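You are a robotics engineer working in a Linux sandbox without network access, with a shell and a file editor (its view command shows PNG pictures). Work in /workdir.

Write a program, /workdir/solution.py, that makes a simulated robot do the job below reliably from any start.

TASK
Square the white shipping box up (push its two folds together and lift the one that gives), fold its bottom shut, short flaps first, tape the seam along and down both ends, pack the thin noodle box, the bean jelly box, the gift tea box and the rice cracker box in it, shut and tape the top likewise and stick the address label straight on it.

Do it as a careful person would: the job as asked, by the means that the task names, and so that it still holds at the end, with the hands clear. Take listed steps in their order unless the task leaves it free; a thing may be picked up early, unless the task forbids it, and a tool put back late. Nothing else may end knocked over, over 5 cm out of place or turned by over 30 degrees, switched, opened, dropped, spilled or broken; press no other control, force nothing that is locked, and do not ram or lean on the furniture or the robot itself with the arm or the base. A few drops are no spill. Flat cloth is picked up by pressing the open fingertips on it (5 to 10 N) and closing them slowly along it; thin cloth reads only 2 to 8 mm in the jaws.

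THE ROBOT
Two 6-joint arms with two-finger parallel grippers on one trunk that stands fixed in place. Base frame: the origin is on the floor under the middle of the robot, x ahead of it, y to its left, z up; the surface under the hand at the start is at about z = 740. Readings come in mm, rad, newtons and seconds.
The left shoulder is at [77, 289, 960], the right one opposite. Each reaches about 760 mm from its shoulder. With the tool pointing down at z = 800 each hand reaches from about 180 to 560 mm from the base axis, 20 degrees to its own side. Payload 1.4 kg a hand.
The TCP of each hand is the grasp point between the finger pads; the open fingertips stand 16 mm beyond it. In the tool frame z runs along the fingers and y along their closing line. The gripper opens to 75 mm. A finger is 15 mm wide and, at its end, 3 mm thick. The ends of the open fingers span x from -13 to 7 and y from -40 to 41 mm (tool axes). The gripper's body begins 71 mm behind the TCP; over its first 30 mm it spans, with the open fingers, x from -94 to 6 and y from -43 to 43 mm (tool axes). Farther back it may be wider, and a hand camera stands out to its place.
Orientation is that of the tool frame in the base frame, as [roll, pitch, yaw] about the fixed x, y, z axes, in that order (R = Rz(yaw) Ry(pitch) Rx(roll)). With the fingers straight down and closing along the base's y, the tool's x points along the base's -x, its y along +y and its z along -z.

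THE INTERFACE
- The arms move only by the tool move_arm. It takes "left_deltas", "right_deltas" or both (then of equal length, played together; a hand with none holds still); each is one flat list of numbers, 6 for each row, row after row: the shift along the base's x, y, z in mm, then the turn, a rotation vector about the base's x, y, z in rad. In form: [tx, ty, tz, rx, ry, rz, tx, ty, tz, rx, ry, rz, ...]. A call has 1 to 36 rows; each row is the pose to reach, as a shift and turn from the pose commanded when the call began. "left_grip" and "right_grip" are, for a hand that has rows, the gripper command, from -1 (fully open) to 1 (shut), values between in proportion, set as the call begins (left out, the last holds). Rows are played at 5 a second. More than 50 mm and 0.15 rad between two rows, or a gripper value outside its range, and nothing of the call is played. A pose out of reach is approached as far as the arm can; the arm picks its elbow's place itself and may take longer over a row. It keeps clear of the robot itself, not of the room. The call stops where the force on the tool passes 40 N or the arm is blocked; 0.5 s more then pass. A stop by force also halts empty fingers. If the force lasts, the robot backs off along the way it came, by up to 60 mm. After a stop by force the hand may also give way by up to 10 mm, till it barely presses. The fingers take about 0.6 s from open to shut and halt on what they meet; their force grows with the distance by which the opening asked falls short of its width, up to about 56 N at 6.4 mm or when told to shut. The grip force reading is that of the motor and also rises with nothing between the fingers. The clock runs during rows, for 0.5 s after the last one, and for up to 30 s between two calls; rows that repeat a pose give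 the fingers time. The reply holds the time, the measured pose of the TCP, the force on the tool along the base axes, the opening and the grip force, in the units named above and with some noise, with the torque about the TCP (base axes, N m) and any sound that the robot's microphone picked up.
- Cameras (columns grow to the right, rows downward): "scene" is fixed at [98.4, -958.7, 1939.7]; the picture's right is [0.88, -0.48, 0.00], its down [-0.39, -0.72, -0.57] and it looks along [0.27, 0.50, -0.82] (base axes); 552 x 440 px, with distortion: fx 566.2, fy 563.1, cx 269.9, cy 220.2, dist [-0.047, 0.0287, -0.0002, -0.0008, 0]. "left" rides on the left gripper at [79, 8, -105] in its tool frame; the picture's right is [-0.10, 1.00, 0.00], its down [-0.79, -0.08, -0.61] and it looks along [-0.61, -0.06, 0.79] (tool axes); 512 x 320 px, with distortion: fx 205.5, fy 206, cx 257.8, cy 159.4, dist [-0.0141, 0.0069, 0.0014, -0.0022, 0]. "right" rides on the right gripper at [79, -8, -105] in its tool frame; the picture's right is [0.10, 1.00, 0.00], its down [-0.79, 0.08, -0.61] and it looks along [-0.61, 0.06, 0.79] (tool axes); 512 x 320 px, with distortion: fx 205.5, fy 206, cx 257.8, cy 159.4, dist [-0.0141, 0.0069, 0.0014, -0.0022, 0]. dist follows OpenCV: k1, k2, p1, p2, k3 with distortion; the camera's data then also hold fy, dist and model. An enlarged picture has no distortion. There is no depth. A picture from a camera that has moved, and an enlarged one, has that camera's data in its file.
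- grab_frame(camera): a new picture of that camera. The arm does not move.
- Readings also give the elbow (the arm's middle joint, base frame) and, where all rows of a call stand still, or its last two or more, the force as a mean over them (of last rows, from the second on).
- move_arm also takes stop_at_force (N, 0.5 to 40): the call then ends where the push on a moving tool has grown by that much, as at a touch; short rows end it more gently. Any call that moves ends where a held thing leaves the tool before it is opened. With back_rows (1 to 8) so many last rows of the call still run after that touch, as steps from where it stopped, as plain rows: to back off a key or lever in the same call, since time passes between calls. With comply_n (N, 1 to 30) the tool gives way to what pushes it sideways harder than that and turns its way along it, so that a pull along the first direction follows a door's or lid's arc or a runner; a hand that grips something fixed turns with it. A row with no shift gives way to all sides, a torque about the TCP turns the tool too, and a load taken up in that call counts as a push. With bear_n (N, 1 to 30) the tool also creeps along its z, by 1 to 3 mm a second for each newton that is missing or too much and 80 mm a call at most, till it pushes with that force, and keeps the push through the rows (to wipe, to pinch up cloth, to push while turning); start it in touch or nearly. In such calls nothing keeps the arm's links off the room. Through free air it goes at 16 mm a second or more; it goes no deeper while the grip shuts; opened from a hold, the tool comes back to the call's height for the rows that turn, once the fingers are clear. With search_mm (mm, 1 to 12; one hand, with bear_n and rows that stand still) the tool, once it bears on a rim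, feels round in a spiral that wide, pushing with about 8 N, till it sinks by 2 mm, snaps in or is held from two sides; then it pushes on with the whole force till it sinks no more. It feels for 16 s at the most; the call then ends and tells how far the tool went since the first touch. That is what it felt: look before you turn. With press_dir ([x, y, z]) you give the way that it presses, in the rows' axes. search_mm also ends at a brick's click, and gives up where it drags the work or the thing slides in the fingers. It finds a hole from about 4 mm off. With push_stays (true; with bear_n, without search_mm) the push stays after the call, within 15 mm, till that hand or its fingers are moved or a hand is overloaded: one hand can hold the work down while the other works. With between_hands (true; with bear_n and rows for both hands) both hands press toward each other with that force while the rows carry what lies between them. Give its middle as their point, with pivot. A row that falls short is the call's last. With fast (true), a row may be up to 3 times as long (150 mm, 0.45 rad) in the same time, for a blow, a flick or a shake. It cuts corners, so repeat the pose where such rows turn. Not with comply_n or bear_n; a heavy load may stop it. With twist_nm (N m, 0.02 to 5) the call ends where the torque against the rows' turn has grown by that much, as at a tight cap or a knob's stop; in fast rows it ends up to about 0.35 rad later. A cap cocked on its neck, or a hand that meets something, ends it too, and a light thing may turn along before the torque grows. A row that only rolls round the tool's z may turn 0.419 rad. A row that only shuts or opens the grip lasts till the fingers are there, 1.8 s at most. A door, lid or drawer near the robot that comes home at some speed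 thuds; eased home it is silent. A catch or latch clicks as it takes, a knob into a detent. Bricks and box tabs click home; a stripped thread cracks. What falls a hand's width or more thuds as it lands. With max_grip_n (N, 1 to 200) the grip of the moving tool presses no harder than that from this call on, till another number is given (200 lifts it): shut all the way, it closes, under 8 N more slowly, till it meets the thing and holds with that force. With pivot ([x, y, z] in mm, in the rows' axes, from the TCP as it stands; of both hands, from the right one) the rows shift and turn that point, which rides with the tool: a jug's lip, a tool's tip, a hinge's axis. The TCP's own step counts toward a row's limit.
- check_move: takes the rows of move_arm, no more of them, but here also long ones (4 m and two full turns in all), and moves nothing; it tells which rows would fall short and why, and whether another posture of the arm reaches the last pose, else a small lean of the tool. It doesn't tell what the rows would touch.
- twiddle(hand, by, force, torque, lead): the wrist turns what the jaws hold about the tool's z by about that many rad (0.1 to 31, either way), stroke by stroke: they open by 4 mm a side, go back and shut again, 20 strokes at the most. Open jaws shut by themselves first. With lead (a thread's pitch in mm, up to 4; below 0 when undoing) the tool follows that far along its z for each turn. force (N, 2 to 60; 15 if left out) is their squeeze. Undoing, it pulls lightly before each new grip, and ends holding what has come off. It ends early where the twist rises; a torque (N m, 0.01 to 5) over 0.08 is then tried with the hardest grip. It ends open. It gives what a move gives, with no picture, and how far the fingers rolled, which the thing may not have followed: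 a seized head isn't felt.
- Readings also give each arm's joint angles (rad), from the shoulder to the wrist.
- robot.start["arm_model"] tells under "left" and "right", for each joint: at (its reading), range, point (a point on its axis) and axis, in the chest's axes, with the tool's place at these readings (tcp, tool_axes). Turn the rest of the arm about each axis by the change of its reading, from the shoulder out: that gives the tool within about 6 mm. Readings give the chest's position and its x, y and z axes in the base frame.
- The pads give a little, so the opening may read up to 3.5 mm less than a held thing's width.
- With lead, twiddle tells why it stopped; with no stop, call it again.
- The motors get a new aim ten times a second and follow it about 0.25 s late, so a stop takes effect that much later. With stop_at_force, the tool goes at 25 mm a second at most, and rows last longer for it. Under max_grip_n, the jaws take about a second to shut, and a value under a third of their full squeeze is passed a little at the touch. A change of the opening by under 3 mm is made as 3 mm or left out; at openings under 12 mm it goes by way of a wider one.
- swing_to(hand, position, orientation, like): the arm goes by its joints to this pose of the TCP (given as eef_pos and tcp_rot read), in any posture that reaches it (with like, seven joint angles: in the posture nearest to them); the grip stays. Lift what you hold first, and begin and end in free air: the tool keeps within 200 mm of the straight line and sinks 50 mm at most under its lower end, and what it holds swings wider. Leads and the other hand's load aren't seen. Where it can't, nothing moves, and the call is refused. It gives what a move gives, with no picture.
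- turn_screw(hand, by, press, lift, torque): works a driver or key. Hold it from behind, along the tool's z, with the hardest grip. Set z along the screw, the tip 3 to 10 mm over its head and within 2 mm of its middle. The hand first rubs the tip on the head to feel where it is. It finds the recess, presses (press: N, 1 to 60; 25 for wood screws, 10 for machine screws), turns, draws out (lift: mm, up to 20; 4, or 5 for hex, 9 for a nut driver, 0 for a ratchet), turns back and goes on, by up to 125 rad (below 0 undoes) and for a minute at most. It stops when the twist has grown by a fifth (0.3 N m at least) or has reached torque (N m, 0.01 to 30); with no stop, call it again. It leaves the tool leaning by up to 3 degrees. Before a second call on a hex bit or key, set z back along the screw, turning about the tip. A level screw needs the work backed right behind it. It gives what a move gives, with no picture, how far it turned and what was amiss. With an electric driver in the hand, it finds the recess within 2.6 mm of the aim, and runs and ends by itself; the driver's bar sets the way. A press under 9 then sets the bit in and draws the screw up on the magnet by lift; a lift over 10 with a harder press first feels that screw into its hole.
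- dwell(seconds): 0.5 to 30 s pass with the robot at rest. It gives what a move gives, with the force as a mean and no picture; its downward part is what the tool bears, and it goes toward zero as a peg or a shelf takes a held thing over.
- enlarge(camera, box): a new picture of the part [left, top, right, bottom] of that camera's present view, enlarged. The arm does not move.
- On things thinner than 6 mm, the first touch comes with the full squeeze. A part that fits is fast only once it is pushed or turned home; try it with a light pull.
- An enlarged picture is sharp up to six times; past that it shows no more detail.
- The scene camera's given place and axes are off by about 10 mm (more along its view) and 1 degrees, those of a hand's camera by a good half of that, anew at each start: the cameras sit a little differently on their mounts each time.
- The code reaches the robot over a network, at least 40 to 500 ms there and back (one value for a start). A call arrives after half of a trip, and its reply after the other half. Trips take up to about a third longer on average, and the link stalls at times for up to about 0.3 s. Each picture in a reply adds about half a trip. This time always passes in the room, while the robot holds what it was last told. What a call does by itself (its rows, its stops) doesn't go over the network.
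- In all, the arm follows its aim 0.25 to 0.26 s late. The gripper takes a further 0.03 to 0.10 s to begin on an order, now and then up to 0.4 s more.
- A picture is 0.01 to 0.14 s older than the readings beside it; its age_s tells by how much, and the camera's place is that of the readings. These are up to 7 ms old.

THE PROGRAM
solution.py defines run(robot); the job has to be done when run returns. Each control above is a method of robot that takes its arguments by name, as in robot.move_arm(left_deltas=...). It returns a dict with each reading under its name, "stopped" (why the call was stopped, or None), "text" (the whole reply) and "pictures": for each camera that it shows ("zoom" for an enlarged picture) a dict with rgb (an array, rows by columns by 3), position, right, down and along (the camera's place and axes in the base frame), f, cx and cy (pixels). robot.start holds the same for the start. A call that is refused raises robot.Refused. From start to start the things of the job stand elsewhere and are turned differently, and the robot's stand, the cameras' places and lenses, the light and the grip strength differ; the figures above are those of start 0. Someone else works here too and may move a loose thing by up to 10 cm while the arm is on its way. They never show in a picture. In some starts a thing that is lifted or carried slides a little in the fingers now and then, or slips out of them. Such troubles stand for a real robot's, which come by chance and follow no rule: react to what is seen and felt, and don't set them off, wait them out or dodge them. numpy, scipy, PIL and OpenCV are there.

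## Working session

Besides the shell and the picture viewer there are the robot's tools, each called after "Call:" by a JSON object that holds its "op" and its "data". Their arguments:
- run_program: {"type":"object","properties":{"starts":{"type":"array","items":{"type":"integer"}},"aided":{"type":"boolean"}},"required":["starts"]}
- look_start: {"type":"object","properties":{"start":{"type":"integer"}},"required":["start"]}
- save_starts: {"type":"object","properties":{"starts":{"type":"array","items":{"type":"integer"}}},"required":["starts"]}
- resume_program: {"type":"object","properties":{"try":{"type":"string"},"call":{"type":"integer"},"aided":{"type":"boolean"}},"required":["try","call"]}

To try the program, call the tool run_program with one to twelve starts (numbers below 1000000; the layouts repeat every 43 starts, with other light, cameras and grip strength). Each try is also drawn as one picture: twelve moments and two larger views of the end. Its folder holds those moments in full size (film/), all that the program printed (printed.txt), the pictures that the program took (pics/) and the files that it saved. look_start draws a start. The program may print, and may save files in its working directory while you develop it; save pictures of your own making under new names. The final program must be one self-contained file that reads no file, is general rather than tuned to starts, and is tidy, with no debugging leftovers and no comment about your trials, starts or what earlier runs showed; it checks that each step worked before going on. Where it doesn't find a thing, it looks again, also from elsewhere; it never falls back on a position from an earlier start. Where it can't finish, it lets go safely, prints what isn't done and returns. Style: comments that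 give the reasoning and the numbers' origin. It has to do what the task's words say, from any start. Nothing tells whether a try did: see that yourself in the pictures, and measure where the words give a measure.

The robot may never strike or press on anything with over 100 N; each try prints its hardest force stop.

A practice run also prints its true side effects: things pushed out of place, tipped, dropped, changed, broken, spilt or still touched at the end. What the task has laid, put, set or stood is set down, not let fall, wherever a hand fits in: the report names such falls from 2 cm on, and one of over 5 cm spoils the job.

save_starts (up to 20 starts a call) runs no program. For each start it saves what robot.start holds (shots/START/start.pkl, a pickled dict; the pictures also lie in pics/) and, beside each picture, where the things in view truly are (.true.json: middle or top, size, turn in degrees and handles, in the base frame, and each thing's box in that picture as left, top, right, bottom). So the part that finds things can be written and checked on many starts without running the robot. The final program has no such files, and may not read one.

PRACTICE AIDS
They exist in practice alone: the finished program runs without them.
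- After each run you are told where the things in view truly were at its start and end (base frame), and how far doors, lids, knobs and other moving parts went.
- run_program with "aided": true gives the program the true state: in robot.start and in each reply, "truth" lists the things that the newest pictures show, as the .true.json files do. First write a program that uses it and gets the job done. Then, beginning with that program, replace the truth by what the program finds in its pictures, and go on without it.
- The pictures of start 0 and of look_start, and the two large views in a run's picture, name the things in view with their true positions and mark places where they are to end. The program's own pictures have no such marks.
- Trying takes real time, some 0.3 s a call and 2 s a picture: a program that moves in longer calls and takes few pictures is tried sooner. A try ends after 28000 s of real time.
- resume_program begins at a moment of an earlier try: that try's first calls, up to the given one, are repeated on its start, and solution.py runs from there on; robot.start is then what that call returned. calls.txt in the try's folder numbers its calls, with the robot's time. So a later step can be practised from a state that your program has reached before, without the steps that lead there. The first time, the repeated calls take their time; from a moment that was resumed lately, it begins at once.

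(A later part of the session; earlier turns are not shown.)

```bash
cd /workdir && cat src/steps1.py
```

```text
from survey import *

LONG, WIDE = 240.0, 170.0           # the carton between its creases; the card adds 3.5 mm all round
SIDE = {'left': -1, 'right': 1}


def part_of(pose, offset, size):
    """The block that lies at `offset` in the frame of a thing with this pose."""
    return Block(np.r_[pose[:2] + turn(Z, pose[2])[:2, :2] @ offset, pose[2]], size)


def flat_block(pose):
    return part_of(pose, (85, 0), (416, 274, 14))


def gun_blocks(pose):
    return [part_of(pose, (-90, -18), (128, 22, 45)), part_of(pose, (38, 9), (100, 100, 58)), part_of(pose, (110, -25), (88, 75, 58))]


def halfway(gun, target):
    """The gun is turned late on its way, so that its nose first gets clear of what it lay beside."""
    return np.r_[(gun[:2] + target[:2]) / 2, gun[2] + wrap(target[2] - gun[2]) / 5]


def apart(some, others):
    return min(min(a.distance(b.outline()).min(), b.distance(a.outline()).min()) for a in some for b in others)


def poking(toward, lean, swing=0.0):
    """Fingers leaning `lean` degrees, their tips' edge level, pointing `toward` but turned `swing` degrees away from the robot."""
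    away = cross(Z, toward) * np.sign(cross(Z, toward)[0])
    ahead = cosd(swing) * toward + sind(swing) * away
    return tool(sind(lean) * ahead - cosd(lean) * Z, sind(swing) * toward - cosd(swing) * away)


# The outline of the shut fingers: points on their four edges, from the tip up (tool axes).
SHUT_FINGERS = np.array([(x, s * (3 + 0.33 * d), -d) for d in range(0, 50, 2) for s in (-1, 1)
                         for x in (6, -np.interp(d, [0, 24, 38, 52], [7, 22, 33, 50]))])


def against(p, n, R, edge):
    """The pose in which the shut fingers, their tip as high as p, touch a wall over p; it faces n and ends at the height `edge`."""
    points = SHUT_FINGERS @ R.T
    points = points[points[:, 2] <= edge - p[2]]
    depth = points @ n
    return by_tip(p - points[depth < depth.min() + 1].mean(0) * [1, 1, 0], R)


def raised(pose, by):
    return pose[0] + by * Z, pose[1]


class GunHold:
    """A grip on the gun's handle, `along` mm from the gun's middle, the fingers leaning toward the roll."""
    WEIGHT, CENTRE, ROLLER = 4.7, vec(22, -3, 29), vec(141.5, -50.5, 29)

    def __init__(self, along, lean, camera):
        self.grip = vec(along, -18, 29)
        self.axes = tool(sind(lean) * X - cosd(lean) * Z, camera * X)          # the tool's axes in the gun's

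    def in_tool(self, point):
        return (point - self.grip) @ self.axes

    def lying(self, gun, up=0.0, tilt=0.0):
        """The hand's pose at a gun that lies on the table."""
        G = turn(Z, gun[2])
        return vec(gun[0], gun[1], TABLE + up) + G @ self.grip, G @ turn(X, tilt) @ self.axes

    def rolling(self, roller, backward, lean, push=0 * Z):
        """The hand's pose with the roller at this point and the gun upright, its top leaning away from `backward`."""
        down = -cosd(lean) * Z - sind(lean) * backward
        side = cross(-Z, backward)
        R = np.c_[down, cross(side, down), side] @ self.axes
        return roller - R @ self.in_tool(self.ROLLER), R, push


# Only with the camera toward the roll do the wrist's limits allow taping; the gun has to be parked to suit that grip.
TAPING = GunHold(-53, 18, 1)


class Opening(Survey):
    def obstacles(self, but=None):
        feeder = part_of(self.label, (14, 0), (143, 120, 76))           # with the label's overhang
        return [feeder] + [item for name, item in self.goods.items() if name != but]

    def outward(self, h, p, lean, x=None):
        """Fingers leaning away from the arm's foot, which lengthens its reach."""
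        ahead = unit((p - self.arm[h].base) * [1, 1, 0])
        return tool(sind(lean) * ahead - cosd(lean) * Z, -ahead - Z if x is None else x)

    def spare(self, h, pose, blocks, gap=0.0):
        """How far the arm, with its hand at this pose, stays from the blocks."""
        balls = np.vstack(self.arm[h].parts(self.arm[h].posture(pose)[0], gap)[:7])
        return min((block.distance(balls[:, :3]) - balls[:, 3]).min() for block in blocks)

    def in_reach(self, h, pose):
        """A pose in free air, shifted toward the arm's foot or away from it as far as its reach demands."""
        inward = unit((self.arm[h].base - pose[0]) * [1, 1, 0])
        inward *= 1 if np.hypot(*(pose[0] + pose[1] @ WRIST - self.arm[h].base)[:2]) > 330 else -1
        shifted = lambda by: [(pose[0] + by * inward, pose[1])]
        return shifted(*self.choose(h, shifted, [(by,) for by in range(0, 200, 10)], 0.1))[0]

    def above(self, h, pose, height):
        return self.in_reach(h, raised(pose, TABLE + height - pose[0][2]))

    def lane(self, h, pose, height):
        """The way straight up from a pose to this height, bent toward the arm's foot only where its reach demands."""
        return [self.above(h, pose, z) for z in np.linspace(pose[0][2] - TABLE, height, 5)[1:]]

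    def back_off(self, h):
        """From wherever it is, the hand lets go, draws back along its fingers and rises over the things near it."""
        if np.abs(self.joints(h) - np.radians(WATCH[h])).max() < 0.2:
            return
        p, R = self.pose(h)
        if h == 'right' or self.slant is None:
            self.move(**{h: (p, R)}, hold=3, grip={h: max(-1, 1 - (self.gap(h) + 12) / 37.5)}, max_grip_n=200)
        back = self.in_reach(h, (p - 45 * R[:, 2], R))
        height = self.box.size[2] + 55 if self.box and self.box.distance(p) < 120 else 0
        self.move(**{h: [back, self.above(h, back, max(back[0][2] - TABLE, height, 150))]}, speed=60)

    def recover(self):
        """After trouble: what a hand still carries is put back, and both hands come to rest."""
        for h in HANDS:
            if h in self.held and self.gap(h) < 10:                     # the gun's handle and the goods are over 20 mm thick
                self.lost = self.held.pop(h)[0]
                self.fallen.add(self.lost)
                self.arm[h].load, self.arm[h].works_at = (0.0, 0 * Z), TIP * Z
            if h in self.held:
                self.move(**{h: self.in_reach(h, raised(self.pose(h), 50))}, speed=60)
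                self.held[h][1]()
            self.back_off(h)
        self.rest()

    # ------------------------------------------------------------ making room

    def choose_station(self):
        """Where the carton is worked on: near the table's edge, clear of the things on the left, and in the left arm's reach."""
        def merit(station):
            things = self.obstacles()
            turning = min(block.distance(vec(*station[:2], TABLE)) for block in things) - 152       # half the carton's diagonal
            spare = min(apart([flat_block(station)], things) - 5, turning - 10, self.left_lean(station)[1])
            return min(spare, 20) - abs(station[1] + 235) / 8 - station[0] / 8

        nearest = np.clip(self.edge + 115, 400, 450)
        stations = [vec(x, y, -90) for x in (nearest, nearest + 20) for y in range(-295, -210, 10)]
        self.station = max((s for s in stations if np.linalg.norm(s[:2] - self.arm['left'].base[:2]) < 685), key=merit)

    def choose_parking(self):
        """A pose for the gun, right of the carton and of the hand at its fold, in which the taping grip can take it."""
        keep_off = [flat_block(self.flat), part_of(self.station, (115, 0), (476, 274, 14))]
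        spots = []
        for out in range(430, 521, 15):
            for bearing in range(-76, -39, 3):
                for yaw in bearing + vec(70, 76, 84):
                    grip = self.arm['right'].base + turn(Z, bearing) @ (out * X)
                    gun = np.r_[(grip - turn(Z, yaw) @ TAPING.grip)[:2], yaw]
                    if gun[0] + 22 > self.edge + 35:                    # its weight well on the table
                        spots.append((min(apart(gun_blocks(gun), keep_off), 35) - abs(bearing + 55) / 3 - abs(out - 460) / 8, gun))
        for _, gun in sorted(spots, key=lambda spot: -spot[0]):
            if self.room('right', [TAPING.lying(gun, up) for up in (0, 45)]) > 0.14:
                return gun
        raise Trouble('there is no place to park the tape gun')

    def take_gun(self, hold, tilt=0.0):
        """Grips the gun where it lies. Returns False if it is not as expected, so that the caller plans anew."""
        at = lambda up: hold.lying(self.gun, up, tilt)
        self.swing(right=self.above('right', at(0), 150), hold=1, grip={'right': -0.7})
        before, self.gun = self.gun, self.find_gun(self.look('right'), self.gun)
        if np.abs(wrap(self.gun - before)).max() > 10:
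            return False
        self.move(right=at(45))
        self.settle(right=at(45))
        self.move(right=at(2), speed=50)
        self.grip('right', 1, 6, max_grip_n=200)
        if not 14 < self.gap('right') < 28:                             # the handle is 22 mm thick
            self.grip('right', -0.7)
            self.move(right=at(60))
            return False
        self.arm['right'].load = (hold.WEIGHT, hold.in_tool(hold.CENTRE))
        self.held['right'] = 'gun', lambda: self.bring_gun(hold, self.gun)
        return True

    def bring_gun(self, hold, gun):
        self.swing(right=self.above('right', hold.lying(gun), 175))
        self.lay_gun(hold, gun)

    def lay_gun(self, hold, gun):
        self.move(right=hold.lying(gun, 22))
        self.settle(right=hold.lying(gun, 22), within=3, tries=1)
        self.move(right=hold.lying(gun, 2), speed=40)
        self.arm['right'].load, self.arm['right'].works_at = (0.0, 0 * Z), TIP * Z
        self.move(right=hold.lying(gun, 1))
        self.gun = gun
        del self.held['right']
        self.grip('right', -0.7)
        self.move(right=[hold.lying(gun, 45), self.above('right', hold.lying(gun), 150)], hold=1)

    def gun_route(self, targets):
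        """The first of the targets to which one grip brings the gun, or else a place where it lies turned part of the way; and that grip."""
        short = wrap(targets[0][2] - self.gun[2])
        stages = [np.r_[(self.home + self.parking)[:2] / 2, self.gun[2] + np.sign(short) * by] for by in (100, 70, 40) if by < abs(short)]
        best = -np.inf, None
        for group in (targets, stages):
            for tilt, target, camera, lean in product((0, -6, -12, -18, 6, 12, 18), group, (-1, 1), (0, 15, 30, 43, -15)):
                hold = GunHold(-72, lean, camera)
                way = [hold.lying(self.gun, 0, tilt), hold.lying(self.gun, 45, tilt), hold.lying(halfway(self.gun, target), 24), hold.lying(target, 45), hold.lying(target)]
                room = self.room('right', way)
                if room > best[0] and self.box:
                    room = min(room, self.spare('right', way[0], [self.box], 64) / 50)
                if room >= 0.1:
                    return target, hold, tilt
                best = max(best, (room, (target, hold, tilt)), key=lambda option: option[0])
        return best[1]

    def shift_gun(self, targets):
        """Carries the gun, just off the table, to the first of the targets that is in reach."""
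        at = lambda target: np.linalg.norm(self.gun[:2] - target[:2]) < 15 and abs(wrap(self.gun[2] - target[2])) < 6
        if self.lost == 'gun':
            self.gun, self.lost = self.find_gun(self.look_aside()), None
        if at(targets[0]):
            return
        for _ in range(6):
            target, hold, tilt = self.gun_route(targets)
            self.note('shift gun', self.gun, target, hold.axes[:, 2], hold.axes[0, 0], tilt)  #dev
            if self.take_gun(hold, tilt):
                self.move(right=hold.lying(self.gun, 24, tilt), speed=60)
                self.move(right=hold.lying(halfway(self.gun, target), 24))
                self.lay_gun(hold, target)
                self.gun = self.find_gun(self.look('right'), target)
                self.note('gun lies', self.gun, truth=True)  #dev
                if at(target) and any(target is final for final in targets):
                    return self.rest('right')
        raise Trouble('the tape gun does not go where it should')

    def make_room(self):
        self.choose_station()
        self.parking = self.choose_parking()
        self.shift_gun([self.parking])

    def dragging(self, h, start, shift, others, gap=0.0):
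        """The way on which the fingertips, pressed on a thing's top, draw it along; None if there is no room for the hand."""
        end, push = start + shift, 1.5 * unit(shift) - 5 * Z
        for lean in range(0, 57, 8):
            at = lambda p, push=0 * Z: (*by_tip(p, self.outward(h, start, lean)), push)
            way = [at(start + 30 * Z), at(start + 8 * Z), at(start - 2 * Z, -5 * Z), at(start - 2 * Z, push), at(end - 2 * Z, push), at(end), at(end + 50 * Z)]
            if self.room(h, way, gap) > 0.08 and min(self.spare(h, at(p), others, gap) for p in (start, (start + end) / 2, end)) > 5:
                return way
        return None

    def drag(self, grip, **ways):
        self.swing(**{h: self.above(h, way[0], 150) for h, way in ways.items()}, grip={h: grip for h in ways})
        self.move(**{h: way[0] for h, way in ways.items()})
        self.move(**{h: way[1:] for h, way in ways.items()}, speed=70)

    def left_stop(self, flat, how, off=0.0, up=0.0, push=0.0):
        """The left fingertips at the left fold; on the table they press down, so that they do not ride over it."""
        block = flat_block(flat)
        tip = block.c - (208 + off) * block.u + up * Z
        return (*by_tip(tip, poking(block.u, *how)), push * block.u - (up <= 0) * (2 + push / 5) * Z)

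    def left_lean(self, flat):
        """The lean and swing in which the left hand best gets at the left fold, and how far it then stays from other things."""
        options = []
        for how in ((30, 0), (32, 25), (32, 45), (38, 0), (38, 25), (38, 45), (46, 25), (30, -20), (22, 0)):
            room = self.room('left', [self.left_stop(flat, how, *at) for at in ((10, 25), (-15, 0))])
            spare = min(100 * room, self.spare('left', self.left_stop(flat, how, 10), self.obstacles()))
            options.append((how, min(spare, 20)))
            if spare > 12:
                break
        return max(options, key=lambda option: option[1])

    def drag_flat(self):
        """Draws the flat carton toward the station: by both ends if there is room for the left hand, which also turns it."""
        others, block = self.obstacles() + gun_blocks(self.gun), flat_block(self.flat)
        for share in (1, 0.6, 0.3):
            goal = flat_block(self.flat + share * (self.station - self.flat))
            way = lambda h, along: self.dragging(h, block.at(along, 0, min(0, along + 35) / 28), goal.at(along) - block.at(along), others, 75)
            for along in (175, 140, 100):
                left, right = way('left', -along), way('right', along)
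                if left and right:
                    self.note('two', share, along)  #dev
                    return self.drag(-1, left=left, right=right)
        way = self.dragging('right', block.at(0), 50 * block.u + 30 * unit(goal.c - block.c), others, 75)
        if not way:
            raise Trouble('no hand gets at the flat carton')
        self.drag(-1, right=way)

    def lay_out(self):
        """Brings the flat carton to the station."""
        for _ in range(9):
            self.rest()
            views = self.look()
            self.flat = self.find_flat(views)
            if self.check_goods(views):
                self.choose_station()
            miss = np.abs(self.flat - self.station)
            self.note('flat', self.flat, self.station, truth=True)  #dev
            if miss[:2].max() < 16 and miss[2] < 6 and self.left_lean(self.flat)[1] > 3:
                return
            self.drag_flat()
        raise Trouble('the flat carton does not slide to the working place')

    # ------------------------------------------------------------ squaring

    def right_fold(self, flat, how, angle, off=0.0, push=0.0, up=0.0):
        """The right fingertips on the right fold when the carton has opened to this angle."""
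        block = flat_block(flat)
        steep = np.interp(angle, [2, 70, 90, 110], [1, 35, 60, 75])     # along the diagonal at first, then from above
        out = cosd(steep) * block.u + sind(steep) * Z
        corner = block.c + (38 + WIDE * cosd(angle)) * block.u + (2.5 + WIDE * sind(angle) + up) * Z
        return (*by_tip(corner + off * out, poking(-block.u, *how)), -push * out)

    def at_folds(self, flat, angle):
        """Brings the hands over the two folds of the carton, which is open to this angle. Returns their poses there, as functions."""
        lean = self.left_lean(flat)[0]
        how = self.choose('right', lambda *how: [self.right_fold(flat, how, a, 12) for a in (angle, 50, 90, 140)],
                          [(20, 0), (20, 15), (22, 30), (26, 45)][:3 if angle < 10 else None], 0.1)
        stop, fold = (lambda *a: self.left_stop(flat, lean, *a)), (lambda *a, **k: self.right_fold(flat, how, *a, **k))
        over = fold(angle, 9, up=85) if angle < 10 else self.right_fold(flat, (26, 45), angle, 9, up=45)
        self.swing(left=self.above('left', stop(10), 110), right=self.in_reach('right', over), grip={'left': 1, 'right': 1})
        self.move(left=stop(10, 20), right=fold(angle, 9, up=12))
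        return stop, fold

    def crack_open(self, height):
        """Pushes the two folds together and lifts the right one. Returns the hands' poses, or None if the carton stayed flat.

        height: of the right fingertips over the table. They have to meet the crease itself: 2 mm higher they
        slip over the fold, lower they only push the under layer."""
        flat = self.flat.copy()
        stop, fold = self.at_folds(flat, 2)
        self.move(left=stop(10, -1), right=fold(2, 9, up=-13), speed=40)
        crease = self.tip('right')[2] + height
        up = crease - TABLE - 8.4
        for _ in range(8):
            self.move(right=fold(2, 6, up=up), speed=40)
            miss = crease - self.tip('right')[2]
            if abs(miss) < 0.5:
                break
            up += 0.8 * miss
        self.note('crease', crease, _, miss)  #dev
        self.move(left=stop(-22, -1), speed=20)                         # pushes the carton on to the right fingertips
        flat[:2] += 5 * flat_block(flat).u[:2]
        self.move(left=stop(0, -1, 5), right=fold(2, push=5, up=up - 1))
        self.move(left=stop(0, -1, 11), right=fold(5, push=11), hold=1)
        span = lambda: np.linalg.norm(self.tip('right') - self.tip('left'))
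        before = span()
        if before > 390:
            self.move(left=[stop(0, -1, push) for push in (22, 22, 22, 11, 11)],
                      right=[fold(a, push=push) for a, push in ((7, 22), (17, 22), (17, 22), (20, 11), (36, 11))], speed=50, hold=1)
        self.note('span', before, before - span(), truth=True)  #dev
        if 6 < before - span() < 35:                                    # open to 30 degrees, the diagonal is 14 mm shorter
            return stop, fold
        self.move(left=stop(0, -2, 3), right=fold(20 if before > 390 else 10, push=3), speed=60)
        self.move(left=[stop(8, 30), stop(8, 90)], right=[self.in_reach('right', fold(15, 25, up=up)) for up in (0, 70)], speed=50)
        self.rest()
        return None

    def bend_over(self, stop, fold, angle):
        """Bends the carton from this angle on to its stop at 135 degrees; after 8 s there, it springs back to about square."""
        self.move(left=stop(0, -2, 5), right=[fold(a, push=6) for a in np.linspace(angle, 82, 4)], speed=70)
        self.move(left=stop(0, -1, 1), right=fold(93, push=9))
        self.move(left=[stop(12, 15), stop(45, 90), stop(160, 170)])
        self.move(right=[fold(a, push=7) for a in (105, 120, 134)], speed=60, hold=40)
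        self.note('over', truth=True)  #dev
        self.move(right=[fold(a, push=push) for a, push in ((120, 4), (105, 2), (97, 0))] + [fold(97, up=25)], speed=50)
        self.move(right=self.above('right', fold(97), 260))
        self.rest()

    def square(self):
        """Opens the flat carton to a tube."""
        for height in (8.5, 7.7, 9.2, 8.3, 7.0, 10.0):
            if self.box:
                return
            self.lay_out()
            hands = self.crack_open(height)
            if hands:
                self.box = Block(self.flat, TUBE.size)
                return self.bend_over(*hands, 45)
        raise Trouble('the flat carton does not open')

    def square_again(self):
        """Bends a tube that leans back toward flat over once more."""
        angle = min(90 - self.shear, 80)
        stop, fold = self.at_folds(self.box.pose, angle)
        self.move(left=stop(10, -1), right=fold(angle, 9), speed=40)
        self.move(left=stop(-3, -1), speed=20)
        self.bend_over(stop, fold, angle)

    def tumble(self, pinch, high, low, ahead, bias=0.0):
        """Tips the carton a quarter turn away from the robot: pinched off its middle by its ends, it swings by its own weight.

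        pinch: across and height of the fingertips; they rise to `high`, go `ahead` of the station and sink to `low`.
        bias: how much higher the right ones take it, which presses a leaning tube toward square."""
        box, station = self.box, Block(self.station, (0, 0, 0))

        def at(h, how, p, u, off=0.0, push=0.0):
            inward = -SIDE[h] * u
            return (*by_tip(p + SIDE[h] * bias / 2 * Z - (LONG / 2 + 4 + off) * inward, poking(inward, *how)), push * inward)

        start = box.c + pinch[0] * box.v + pinch[1] * Z
        top, end = station.at(0, ahead, high), station.at(0, ahead, low)
        over = lambda p: p * [1, 1, 0] + (TABLE + 200) * Z
        how = {h: self.choose(h, lambda *how: [at(h, how, over(start), box.u, 50), at(h, how, start, box.u), at(h, how, top, station.u),
                                               at(h, how, over(end), station.u, 50)],
                              [(a, s) for s in (0, 20, 35) for a in (38, 46, 54)]) for h in HANDS}
        taking = lambda *a, **k: {h: at(h, how[h], start, box.u, *a, **k) for h in HANDS}
        both = lambda p, *a, **k: {h: at(h, how[h], p, station.u, *a, **k) for h in HANDS}
        self.swing(**{h: self.in_reach(h, at(h, how[h], over(start), box.u, 50)) for h in HANDS}, grip={'left': 1, 'right': 1})
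        self.move(**taking(14))
        self.settle(**taking(14))
        self.move(**taking(-6), speed=30)
        self.move(**taking(push=9.5))
        self.note('pinch', truth=True)  #dev
        self.move(**both(top, push=9.5), speed=60, hold=6)
        self.note('top', truth=True)  #dev
        self.move(**both(end, push=9), speed=30)
        self.move(**{h: [both(end)[h], both(end, 30)[h]] for h in HANDS}, speed=60)
        self.move(**{h: self.in_reach(h, pose) for h, pose in both(over(end), 50).items()})
        self.rest()
        self.box = Block(self.station, box.size)
```

```bash
cd /workdir && cat src/steps2.py
```

```text
from steps1 import *


class Flaps:
    """Poses of the hands at the flaps of the upright carton; the top of `box` is where the flaps lie when shut."""

    def __init__(self, box):
        self.box, self.u, self.v = box, box.u, box.v
        self.low_left = tool(-Z + 1.54 * box.u + 0.14 * box.v, -Z)      # leaning 57 degrees, for the left arm's reach

    def upright(self, lean):
        return turn(self.u, lean) @ tool(-Z, -self.v)

    def short(self, h, angle, push=0.0, off=0.0, up=0.0):
        """A hand at its short flap: the left one with shut fingers, the right one with the outer of its open fingers.

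        From 45 degrees on the tips slide toward the crease, so that their friction holds the light carton down."""
        out = SIDE[h] * self.u
        along, normal = cosd(angle) * Z - sind(angle) * out, cosd(angle) * out + sind(angle) * Z
        tip = self.box.at(0, -14, up - 5.5) + LONG / 2 * out + np.interp(angle, [45, 90], [70, 62]) * along + (off + 2) * normal
        if h == 'left':
            return (*by_tip(tip + 4 * normal, self.low_left), -push * normal)
        return (*by_tip(tip - 37.5 * out, self.upright(np.interp(angle, [0, 90], [20, 10]))), -push * normal)

    def bridge(self, up, push=0.0, along=0.0):
        """The open right hand in the middle, one finger on each short flap."""
        return (*by_tip(self.box.at(along, -14, up - 3.5), self.upright(10 + max(0, up) / 8)), -push * Z)

    def slanted(self, lean, out):
        return turn(self.u, out) @ tool(-sind(lean) * self.u - cosd(lean) * Z, Z)

    def long_held(self, side, angle, back=0.0, down=0.0):
        """The left hand holding a long flap (side -1: the near one) by its left end."""
        fold = turn(side * self.u, angle)
        R = fold @ tool(sind(82) * self.u - cosd(82) * Z, -Z)
        return self.box.at(0, side * 87, -2) + fold @ (66 * Z - 103 * self.u) - back * R[:, 2], R, -down * Z

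    def on_near(self, up, push, across):
        return (*by_tip(self.box.at(50, across, 2.5 + up), self.slanted(25, 25)), -push * Z)

    def on_both(self, up, push=0.0, across=0.0, along=-78.0, angle=90.0):
        """The left hand, half open, one finger on either side of the seam; it pushes square to a far flap at this angle."""
        lean = 55 + 9 * cosd(angle)                                     # flatter where it is high, for the arm's reach
        return (*by_tip(self.box.at(along, across, 4.5 + up), tool(sind(lean) * self.u - cosd(lean) * Z, -Z)),
                -push * (cosd(angle) * self.v + sind(angle) * Z))

    def on_far(self, angle, push, off=0.0):
        """As on_both, the far finger 68 mm from the crease of the far flap."""
        return self.on_both(68 * cosd(angle) + off * sind(angle), push, 68 * (1 - sind(angle)) + off * cosd(angle), -78 - 12 * cosd(angle), angle)


class Closing(Opening):
    # ------------------------------------------------------------ folding

    def straighten(self, state):
        """Sets the carton square on the station, held by two adjoining flaps: sheared by 7 degrees, it would buckle under the folding."""
        def hands(pose, shear=0.0, off=0.0, up=0.0):
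            box = Block(pose, state.size + up * Z)
            at = Flaps(box)
            return dict(left=(box.at(-65 - 87 * sind(shear), -87 * cosd(shear), off - 16), tool(sind(52) * box.u - cosd(52) * Z, -Z)),
                        right=(box.at(LONG / 2, 0, off - 22), turn(Z, -shear) @ at.upright(30)))

        for slack in (1, 1.3, 1.6, 2):
            self.find_box(state)
            pose, shear = self.box.pose, self.shear
            if (np.abs(np.r_[pose - self.station, shear]) < slack * vec(12, 12, 4, 2.5)).all():
                return
            self.swing(**{h: self.in_reach(h, p) for h, p in hands(pose, shear, 60).items()}, grip={'left': -0.2, 'right': -0.2})
            self.move(**hands(pose, shear), speed=60)
            self.move(**hands(pose, shear), hold=4, grip={'left': 1, 'right': 1}, max_grip_n=200)
            self.note('straighten', self.gap('left'), self.gap('right'))  #dev
            if min(self.gap(h) for h in HANDS) > 1.5:                   # both have their flap
                way = [hands(pose, shear, up=4), hands(self.station, -1, up=4), hands(self.station, -1)]
                self.move(**{h: [w[h] for w in way] for h in HANDS}, speed=50, spin=0.2)
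                self.box = Block(self.station, state.size)
            self.move(**{h: self.goal(h) for h in HANDS}, hold=3, grip={'left': 0, 'right': 0})
            self.move(**{h: self.in_reach(h, raised(self.goal(h), 60)) for h in HANDS})
            self.rest()
        raise Trouble('the carton does not stay square on its place')

    def fold_short_flaps(self):
        """A flap needs about 4 N, far more than the carton's friction bears, so both are folded at once and alike."""
        at = Flaps(self.box)
        both = lambda *ways: {h: [at.short(h, *w) for w in ways] for h in HANDS}
        self.swing(left=at.short('left', 0, 0, 70)[:2], right=at.short('right', 0, 0, 110, 35)[:2], grip={'left': 1, 'right': -1})
        self.move(**both((0, 0, 25, 35), (0, 0, 15)))
        self.settle(**{h: at.short(h, 0, 0, 15) for h in HANDS}, within=2, tries=1)
        self.move(**both((0,), (8, 2), (25, 2.7)), speed=40)
        self.move(**both((45, 3.3), (65, 4)), speed=50)
        self.move(**both((80, 4.5), (94, 4.5)), speed=50)
        push = 4.5
        while push < 9 and self.tip('left')[2] > at.box.at(0)[2] - 1:   # the right finger has to pass over this flap
            push += 0.7
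            self.move(left=at.short('left', 94, push))
        # The carton follows the sliding finger by up to 12 mm. Sunk 20 mm, the fingers' wedges still hold both flaps if they are 10 mm off.
        self.move(right=at.bridge(2, 3, -16), speed=40)
        self.move(right=at.bridge(-20, 5, -10), speed=40)
        self.move(left=[at.short('left', 70, 0, 5), at.short('left', 40, 0, 60)], speed=80)
        self.note('bridge', push, self.tip('right') - at.box.at(0), look='left')  #dev

    def bend_long_flap(self, side):
        """Gripped and turned about its crease, the flap does not push the carton away. Returns False if it is missed or jams."""
        at = Flaps(self.box)
        self.move(left=at.long_held(side, 0, 70), grip={'left': -0.2})
        self.move(left=at.long_held(side, 0), speed=60)
        self.grip('left', 1, max_grip_n=200)
        self.note('long flap', side, self.gap('left'), self.pose('left')[0] - self.goal('left')[0])  #dev
        bends = self.gap('left') > 1.5
        if bends:
            self.move(left=[at.long_held(side, a, 0, 3) for a in (10, 22, 35)], spin=0.4)
            self.note('bent', self.pose('left')[0] - self.goal('left')[0])  #dev
            bends = (self.pose('left')[0] - self.goal('left')[0])[2] < 8           # a jammed flap lifts the carton and the hand
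        if not bends:
            self.move(left=[at.long_held(side, a) for a in (20, 0)])
            self.grip('left', 0)
            self.move(left=at.long_held(side, 0, 70))
        if side < 0:                                                    # the near flap now traps the short ones
            self.move(right=[at.bridge(0), at.bridge(120)], speed=100)
            self.rest('right')
        if bends:
            self.move(left=[at.long_held(side, a, 0, 3) for a in (50, 64, 75)], spin=0.4)
            self.move(left=[at.long_held(side, a, 0, 1) for a in (60, 42)])
            self.grip('left', 0)
            self.move(left=at.long_held(side, 42, 70))
        return bends

    def square_up(self, state):
        self.straighten(state)
        self.upright = [-1, 1]                                          # the long flaps that are still to be bent

    def fold_flaps(self, shut):
        """Folds the short flaps of the standing carton in, and the long ones half over them."""
        for _ in range(5):
            if self.box.size[2] > shut.size[2]:
                self.box = Block(self.box.pose, shut.size)
            else:
                self.spin(shut, -90)
            if -1 in self.upright:
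                self.fold_short_flaps()
            while self.upright and self.bend_long_flap(self.upright[0]):
                self.upright.pop(0)
            self.rest()
            if not self.upright:
                return
        raise Trouble('the long flaps do not fold over the short ones')

    def lid_is_flat(self, at):
        """Whether the pressing left hand has sunk as far as the shut flaps let it, and stays on the seam."""
        miss = self.tip('left') - at.box.at(0)
        self.note('pressed', miss @ at.v, miss[2])  #dev
        return miss[2] < 0.5 and abs(miss @ at.v) < 11

    def press_flaps(self):
        """Presses the half-bent long flaps flat. The left hand stays on them. Returns False, the hands at rest, if they do not lie flat."""
        at = Flaps(self.box)
        self.swing(left=self.in_reach('left', at.on_both(105, 0, 45, -90, 30)), right=at.on_near(100, 0, -70)[:2], grip={'left': 0, 'right': 1})
        self.move(right=[at.on_near(*w) for w in ((75, 0, -62), (55, 2, -52), (25, 5, -42), (0, 11, -38))], speed=50)
        self.move(left=[at.on_far(*w) for w in ((28, 0, 12), (36, 1), (50, 3), (64, 4.5), (77, 6), (90, 10))], speed=50)
        across = 0.0
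        for _ in range(3):                                              # the far flap's slope pushes the soft arm aside
            miss = (self.tip('left') - at.box.at(0)) @ at.v
            if abs(miss) < 4:
                break
            across -= miss
            self.move(left=at.on_both(0, 10, across), speed=40)
        self.move(left=at.on_both(0, 20, across / 2), right=at.on_near(0, 0, -38))
        self.move(right=at.on_near(90, 0, -60))
        self.rest('right')
        if self.lid_is_flat(at):
            return True
        self.move(left=[at.on_both(0), at.on_far(60, 0), at.on_far(36, 0, 25)], speed=60)
        self.rest('left')
        return False

    def hold_flaps(self, taped):
        """Puts the left hand on the seam, where it also keeps the carton from sliding under the gun."""
        if not taped:
            return self.press_flaps()
        at = Flaps(self.box)
        self.swing(left=self.in_reach('left', at.on_both(55)), grip={'left': 0})
        self.move(left=[at.on_both(0), at.on_both(0, 20)], speed=80)
        return True

    # ------------------------------------------------------------ taping

    def fetch_gun(self):
        for _ in range(4):
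            if self.room('right', [TAPING.lying(self.gun)]) < 0:
                self.shift_gun([self.parking])
            if self.take_gun(TAPING):
                self.arm['right'].works_at = TAPING.in_tool(TAPING.ROLLER)
                self.move(right=self.above('right', TAPING.lying(self.gun), 175), speed=80)
                return
        raise Trouble('the tape gun cannot be picked up')

    def park_gun(self):
        self.bring_gun(TAPING, self.parking)
        self.rest('right')

    def stroke(self):
        """Lays tape from about 50 mm down the right end over the top, to 25 mm short of the left end, and cuts it."""
        box, at = self.box, Flaps(self.box)
        u, end = box.u, -95
        gun = lambda along, up, lean, push=0 * Z: TAPING.rolling(box.at(along, 0, up), u, lean, push)
        self.swing(right=gun(190, -30, 25)[:2])
        self.note('gun up', truth=True, look='right')  #dev
        low = -52 if box.size[2] > 150 else -47                         # on the shut carton, clear of the bottom's tape
        self.move(right=gun(150, low, 25), speed=60)
        self.settle(right=gun(150, low, 25)[:2])
        self.move(right=gun(134, low, 25), speed=30)
        # 6.5 N make the tape stick, 9 N would tip the carton; the roller goes wide round the corner so as not to catch it.
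        self.move(right=[gun(134, low, 25, -6.5 * u), gun(134, -5, 25, -6.5 * u), gun(134, 8, 25, -4 * u), gun(132, 22, 25, -1 * u)], speed=25)
        self.move(right=[gun(118, 22, 15), gun(108, 17, 10), gun(105, 14, 5, -5 * Z), gun(20, 12, 0, -7 * Z)], speed=35)
        self.move(left=[at.on_both(0), at.on_both(35), at.on_both(50, along=-220)])
        self.rest('left')
        self.move(right=gun(end, 12, 0, -7 * Z), speed=40)
        self.move(right=[gun(end, 12, lean, -6 * Z) for lean in (15, 25, 32, 38)], spin=0.25, hold=2)     # tipping it cuts the tape
        self.move(right=[gun(end, 12, 35), gun(end, 60, 20), gun(220, 60, 15)], speed=120)

    def turn_by(self, by):
        """Turns the carton and slides it to the station, pinched between the fingertips by two opposite walls.

        The left hand's wall has to face between 55 and 152 degrees, or the arms cross; so the turn may fall short of `by`."""
        box = self.box
        n = max((box.u, box.v, -box.u, -box.v), key=lambda d: d @ turn(Z, 107 if by < 0 else 80) @ X)
        by = max(by, 55 - heading(n))
        half = LONG / 2 + 2 if abs(n @ box.u) > 0.9 else WIDE / 2 + 4
        # The tips' friction turns the empty carton. The packed one takes about 0.45 N m, so they also push toward the leading corners.
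        pinch, lever = (6, 0) if self.goods else (9, np.clip(-by / 8, -1, 1) * half / 5)
        shift = Block(self.station, box.size).c - box.c

        def at(h, lean, s, off=0.0, up=0.0, push=0.0):
            out = turn(Z, s * by) @ n * -SIDE[h]
            p = box.at(0, 0, -22) + s * shift + half * out + lever * cross(out, Z)
            p, R = against(p, out, self.outward(h, p, lean, None if h == 'left' else -out), box.at(0)[2])
            return p + off * out + up * Z, R, -push * out

        def way(h, lean):
            return ([at(h, lean, 0, 18, 50), at(h, lean, 0, 18), at(h, lean, 0, -3)] + [at(h, lean, s, push=pinch) for s in np.linspace(0, 1, 7)]
                    + [at(h, lean, 1), at(h, lean, 1, 18), at(h, lean, 1, 18, 50)])

        ways = {h: way(h, *self.choose(h, lambda lean: way(h, lean), [(lean,) for lean in leans]))
                for h, leans in (('left', (40, 50, 60, 70)), ('right', (0, 10, 20, 30, 40)))}
        self.swing(**{h: w[0][:2] for h, w in ways.items()}, grip={'left': 1, 'right': 1})
        self.move(**{h: w[1:] for h, w in ways.items()}, speed=70)
        self.rest()
        self.box = Block((*self.station[:2], box.yaw + by), box.size)

    def spin(self, state, yaw, further=0, slack=1.0):
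        """Brings the carton to the station at this yaw, clockwise unless it is just past it, and by `further` degrees more."""
        self.box = Block((*self.box.pose[:2], yaw + further + wrap(self.box.yaw - yaw - 60, 180) + 60), state.size)
        for attempt in range(8):
            self.find_box(state, WALLS[state])
            by, allowed = yaw - self.box.yaw, slack * (1 + attempt / 6)
            if abs(by) < 4.5 * allowed and np.linalg.norm(self.box.pose[:2] - self.station[:2]) < 14 * allowed:
                return
            self.turn_by(by)
        raise Trouble('the carton does not turn as it should')

    def taped(self):
        """Where the hands at rest see tape: down the right end, on the right and left halves of the seam, and down the left end."""
        box, views = self.box, self.look()

        def brown(places, normal):
            points = np.array([[box.at(along, across, up) for across in (-13, 13)] for along, up in places])
            samples = [view.sample(BROWN, points) for view in views if (view.place - points[0, 0]) @ normal > 20]
            strongest = np.fmax.reduce(np.concatenate(samples + [np.full((len(places), 1), np.nan)], 1), 1)
            self.note('   brown', np.round(strongest, 2).tolist())  #dev
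            return not (strongest < 0.15).any()                         # what is hidden counts for nothing

        ends = [brown([(side * 123.5, up) for up in (-12, -28)], side * box.u) for side in (1, -1)]
        halves = [brown([(side * along, 0) for along in range(0, 111, 18)], Z) for side in (1, -1)]
        return ends[0], halves[0], halves[1], ends[1]

    def tape(self, state):
        """The gun reaches only the right end, so the seam gets two overlapping strips, with a half turn between them."""
        self.shift_gun([self.parking])
        further = 0
        for _ in range(8):
            self.spin(state, -90, further)
            right_end, right, left, left_end = self.taped()
            self.note('strip', right_end, right, left, left_end, truth=True)  #dev
            self.save(f'strip{state.size[2]:.0f}_{self.calls}')  #dev
            further = 180 * (right_end and right)
            if further and left and left_end:
                return
            if not further and self.hold_flaps(left):
                self.fetch_gun()
                self.stroke()
                self.park_gun()
        raise Trouble('the tape does not stick all along the seam')

    # ------------------------------------------------------------ turning over

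    def stand_up(self):
        """From the tube to standing on its top flaps, the bottom flaps up."""
        for attempt in range(6):
            if self.find_box(TUBE, STANDING) is STANDING:
                return
            if self.shear > 7 + attempt:                                # the fingertips would slide on its leaning ends
                self.square_again()
            else:
                self.tumble((-33, 35), 193, 168, -50, 9 + 0.5 * self.shear)
        raise Trouble('the carton does not stand up')

    def turn_over(self):
        for _ in range(6):
            state = self.find_box(BOTTOM_UP, LYING, OPEN)
            if state is OPEN:
                return
            self.tumble(*(((-60, 117), 200, 148, 15) if state is BOTTOM_UP else ((3, 40), 113, 92, -48)))
        raise Trouble('the carton does not tip over')
```

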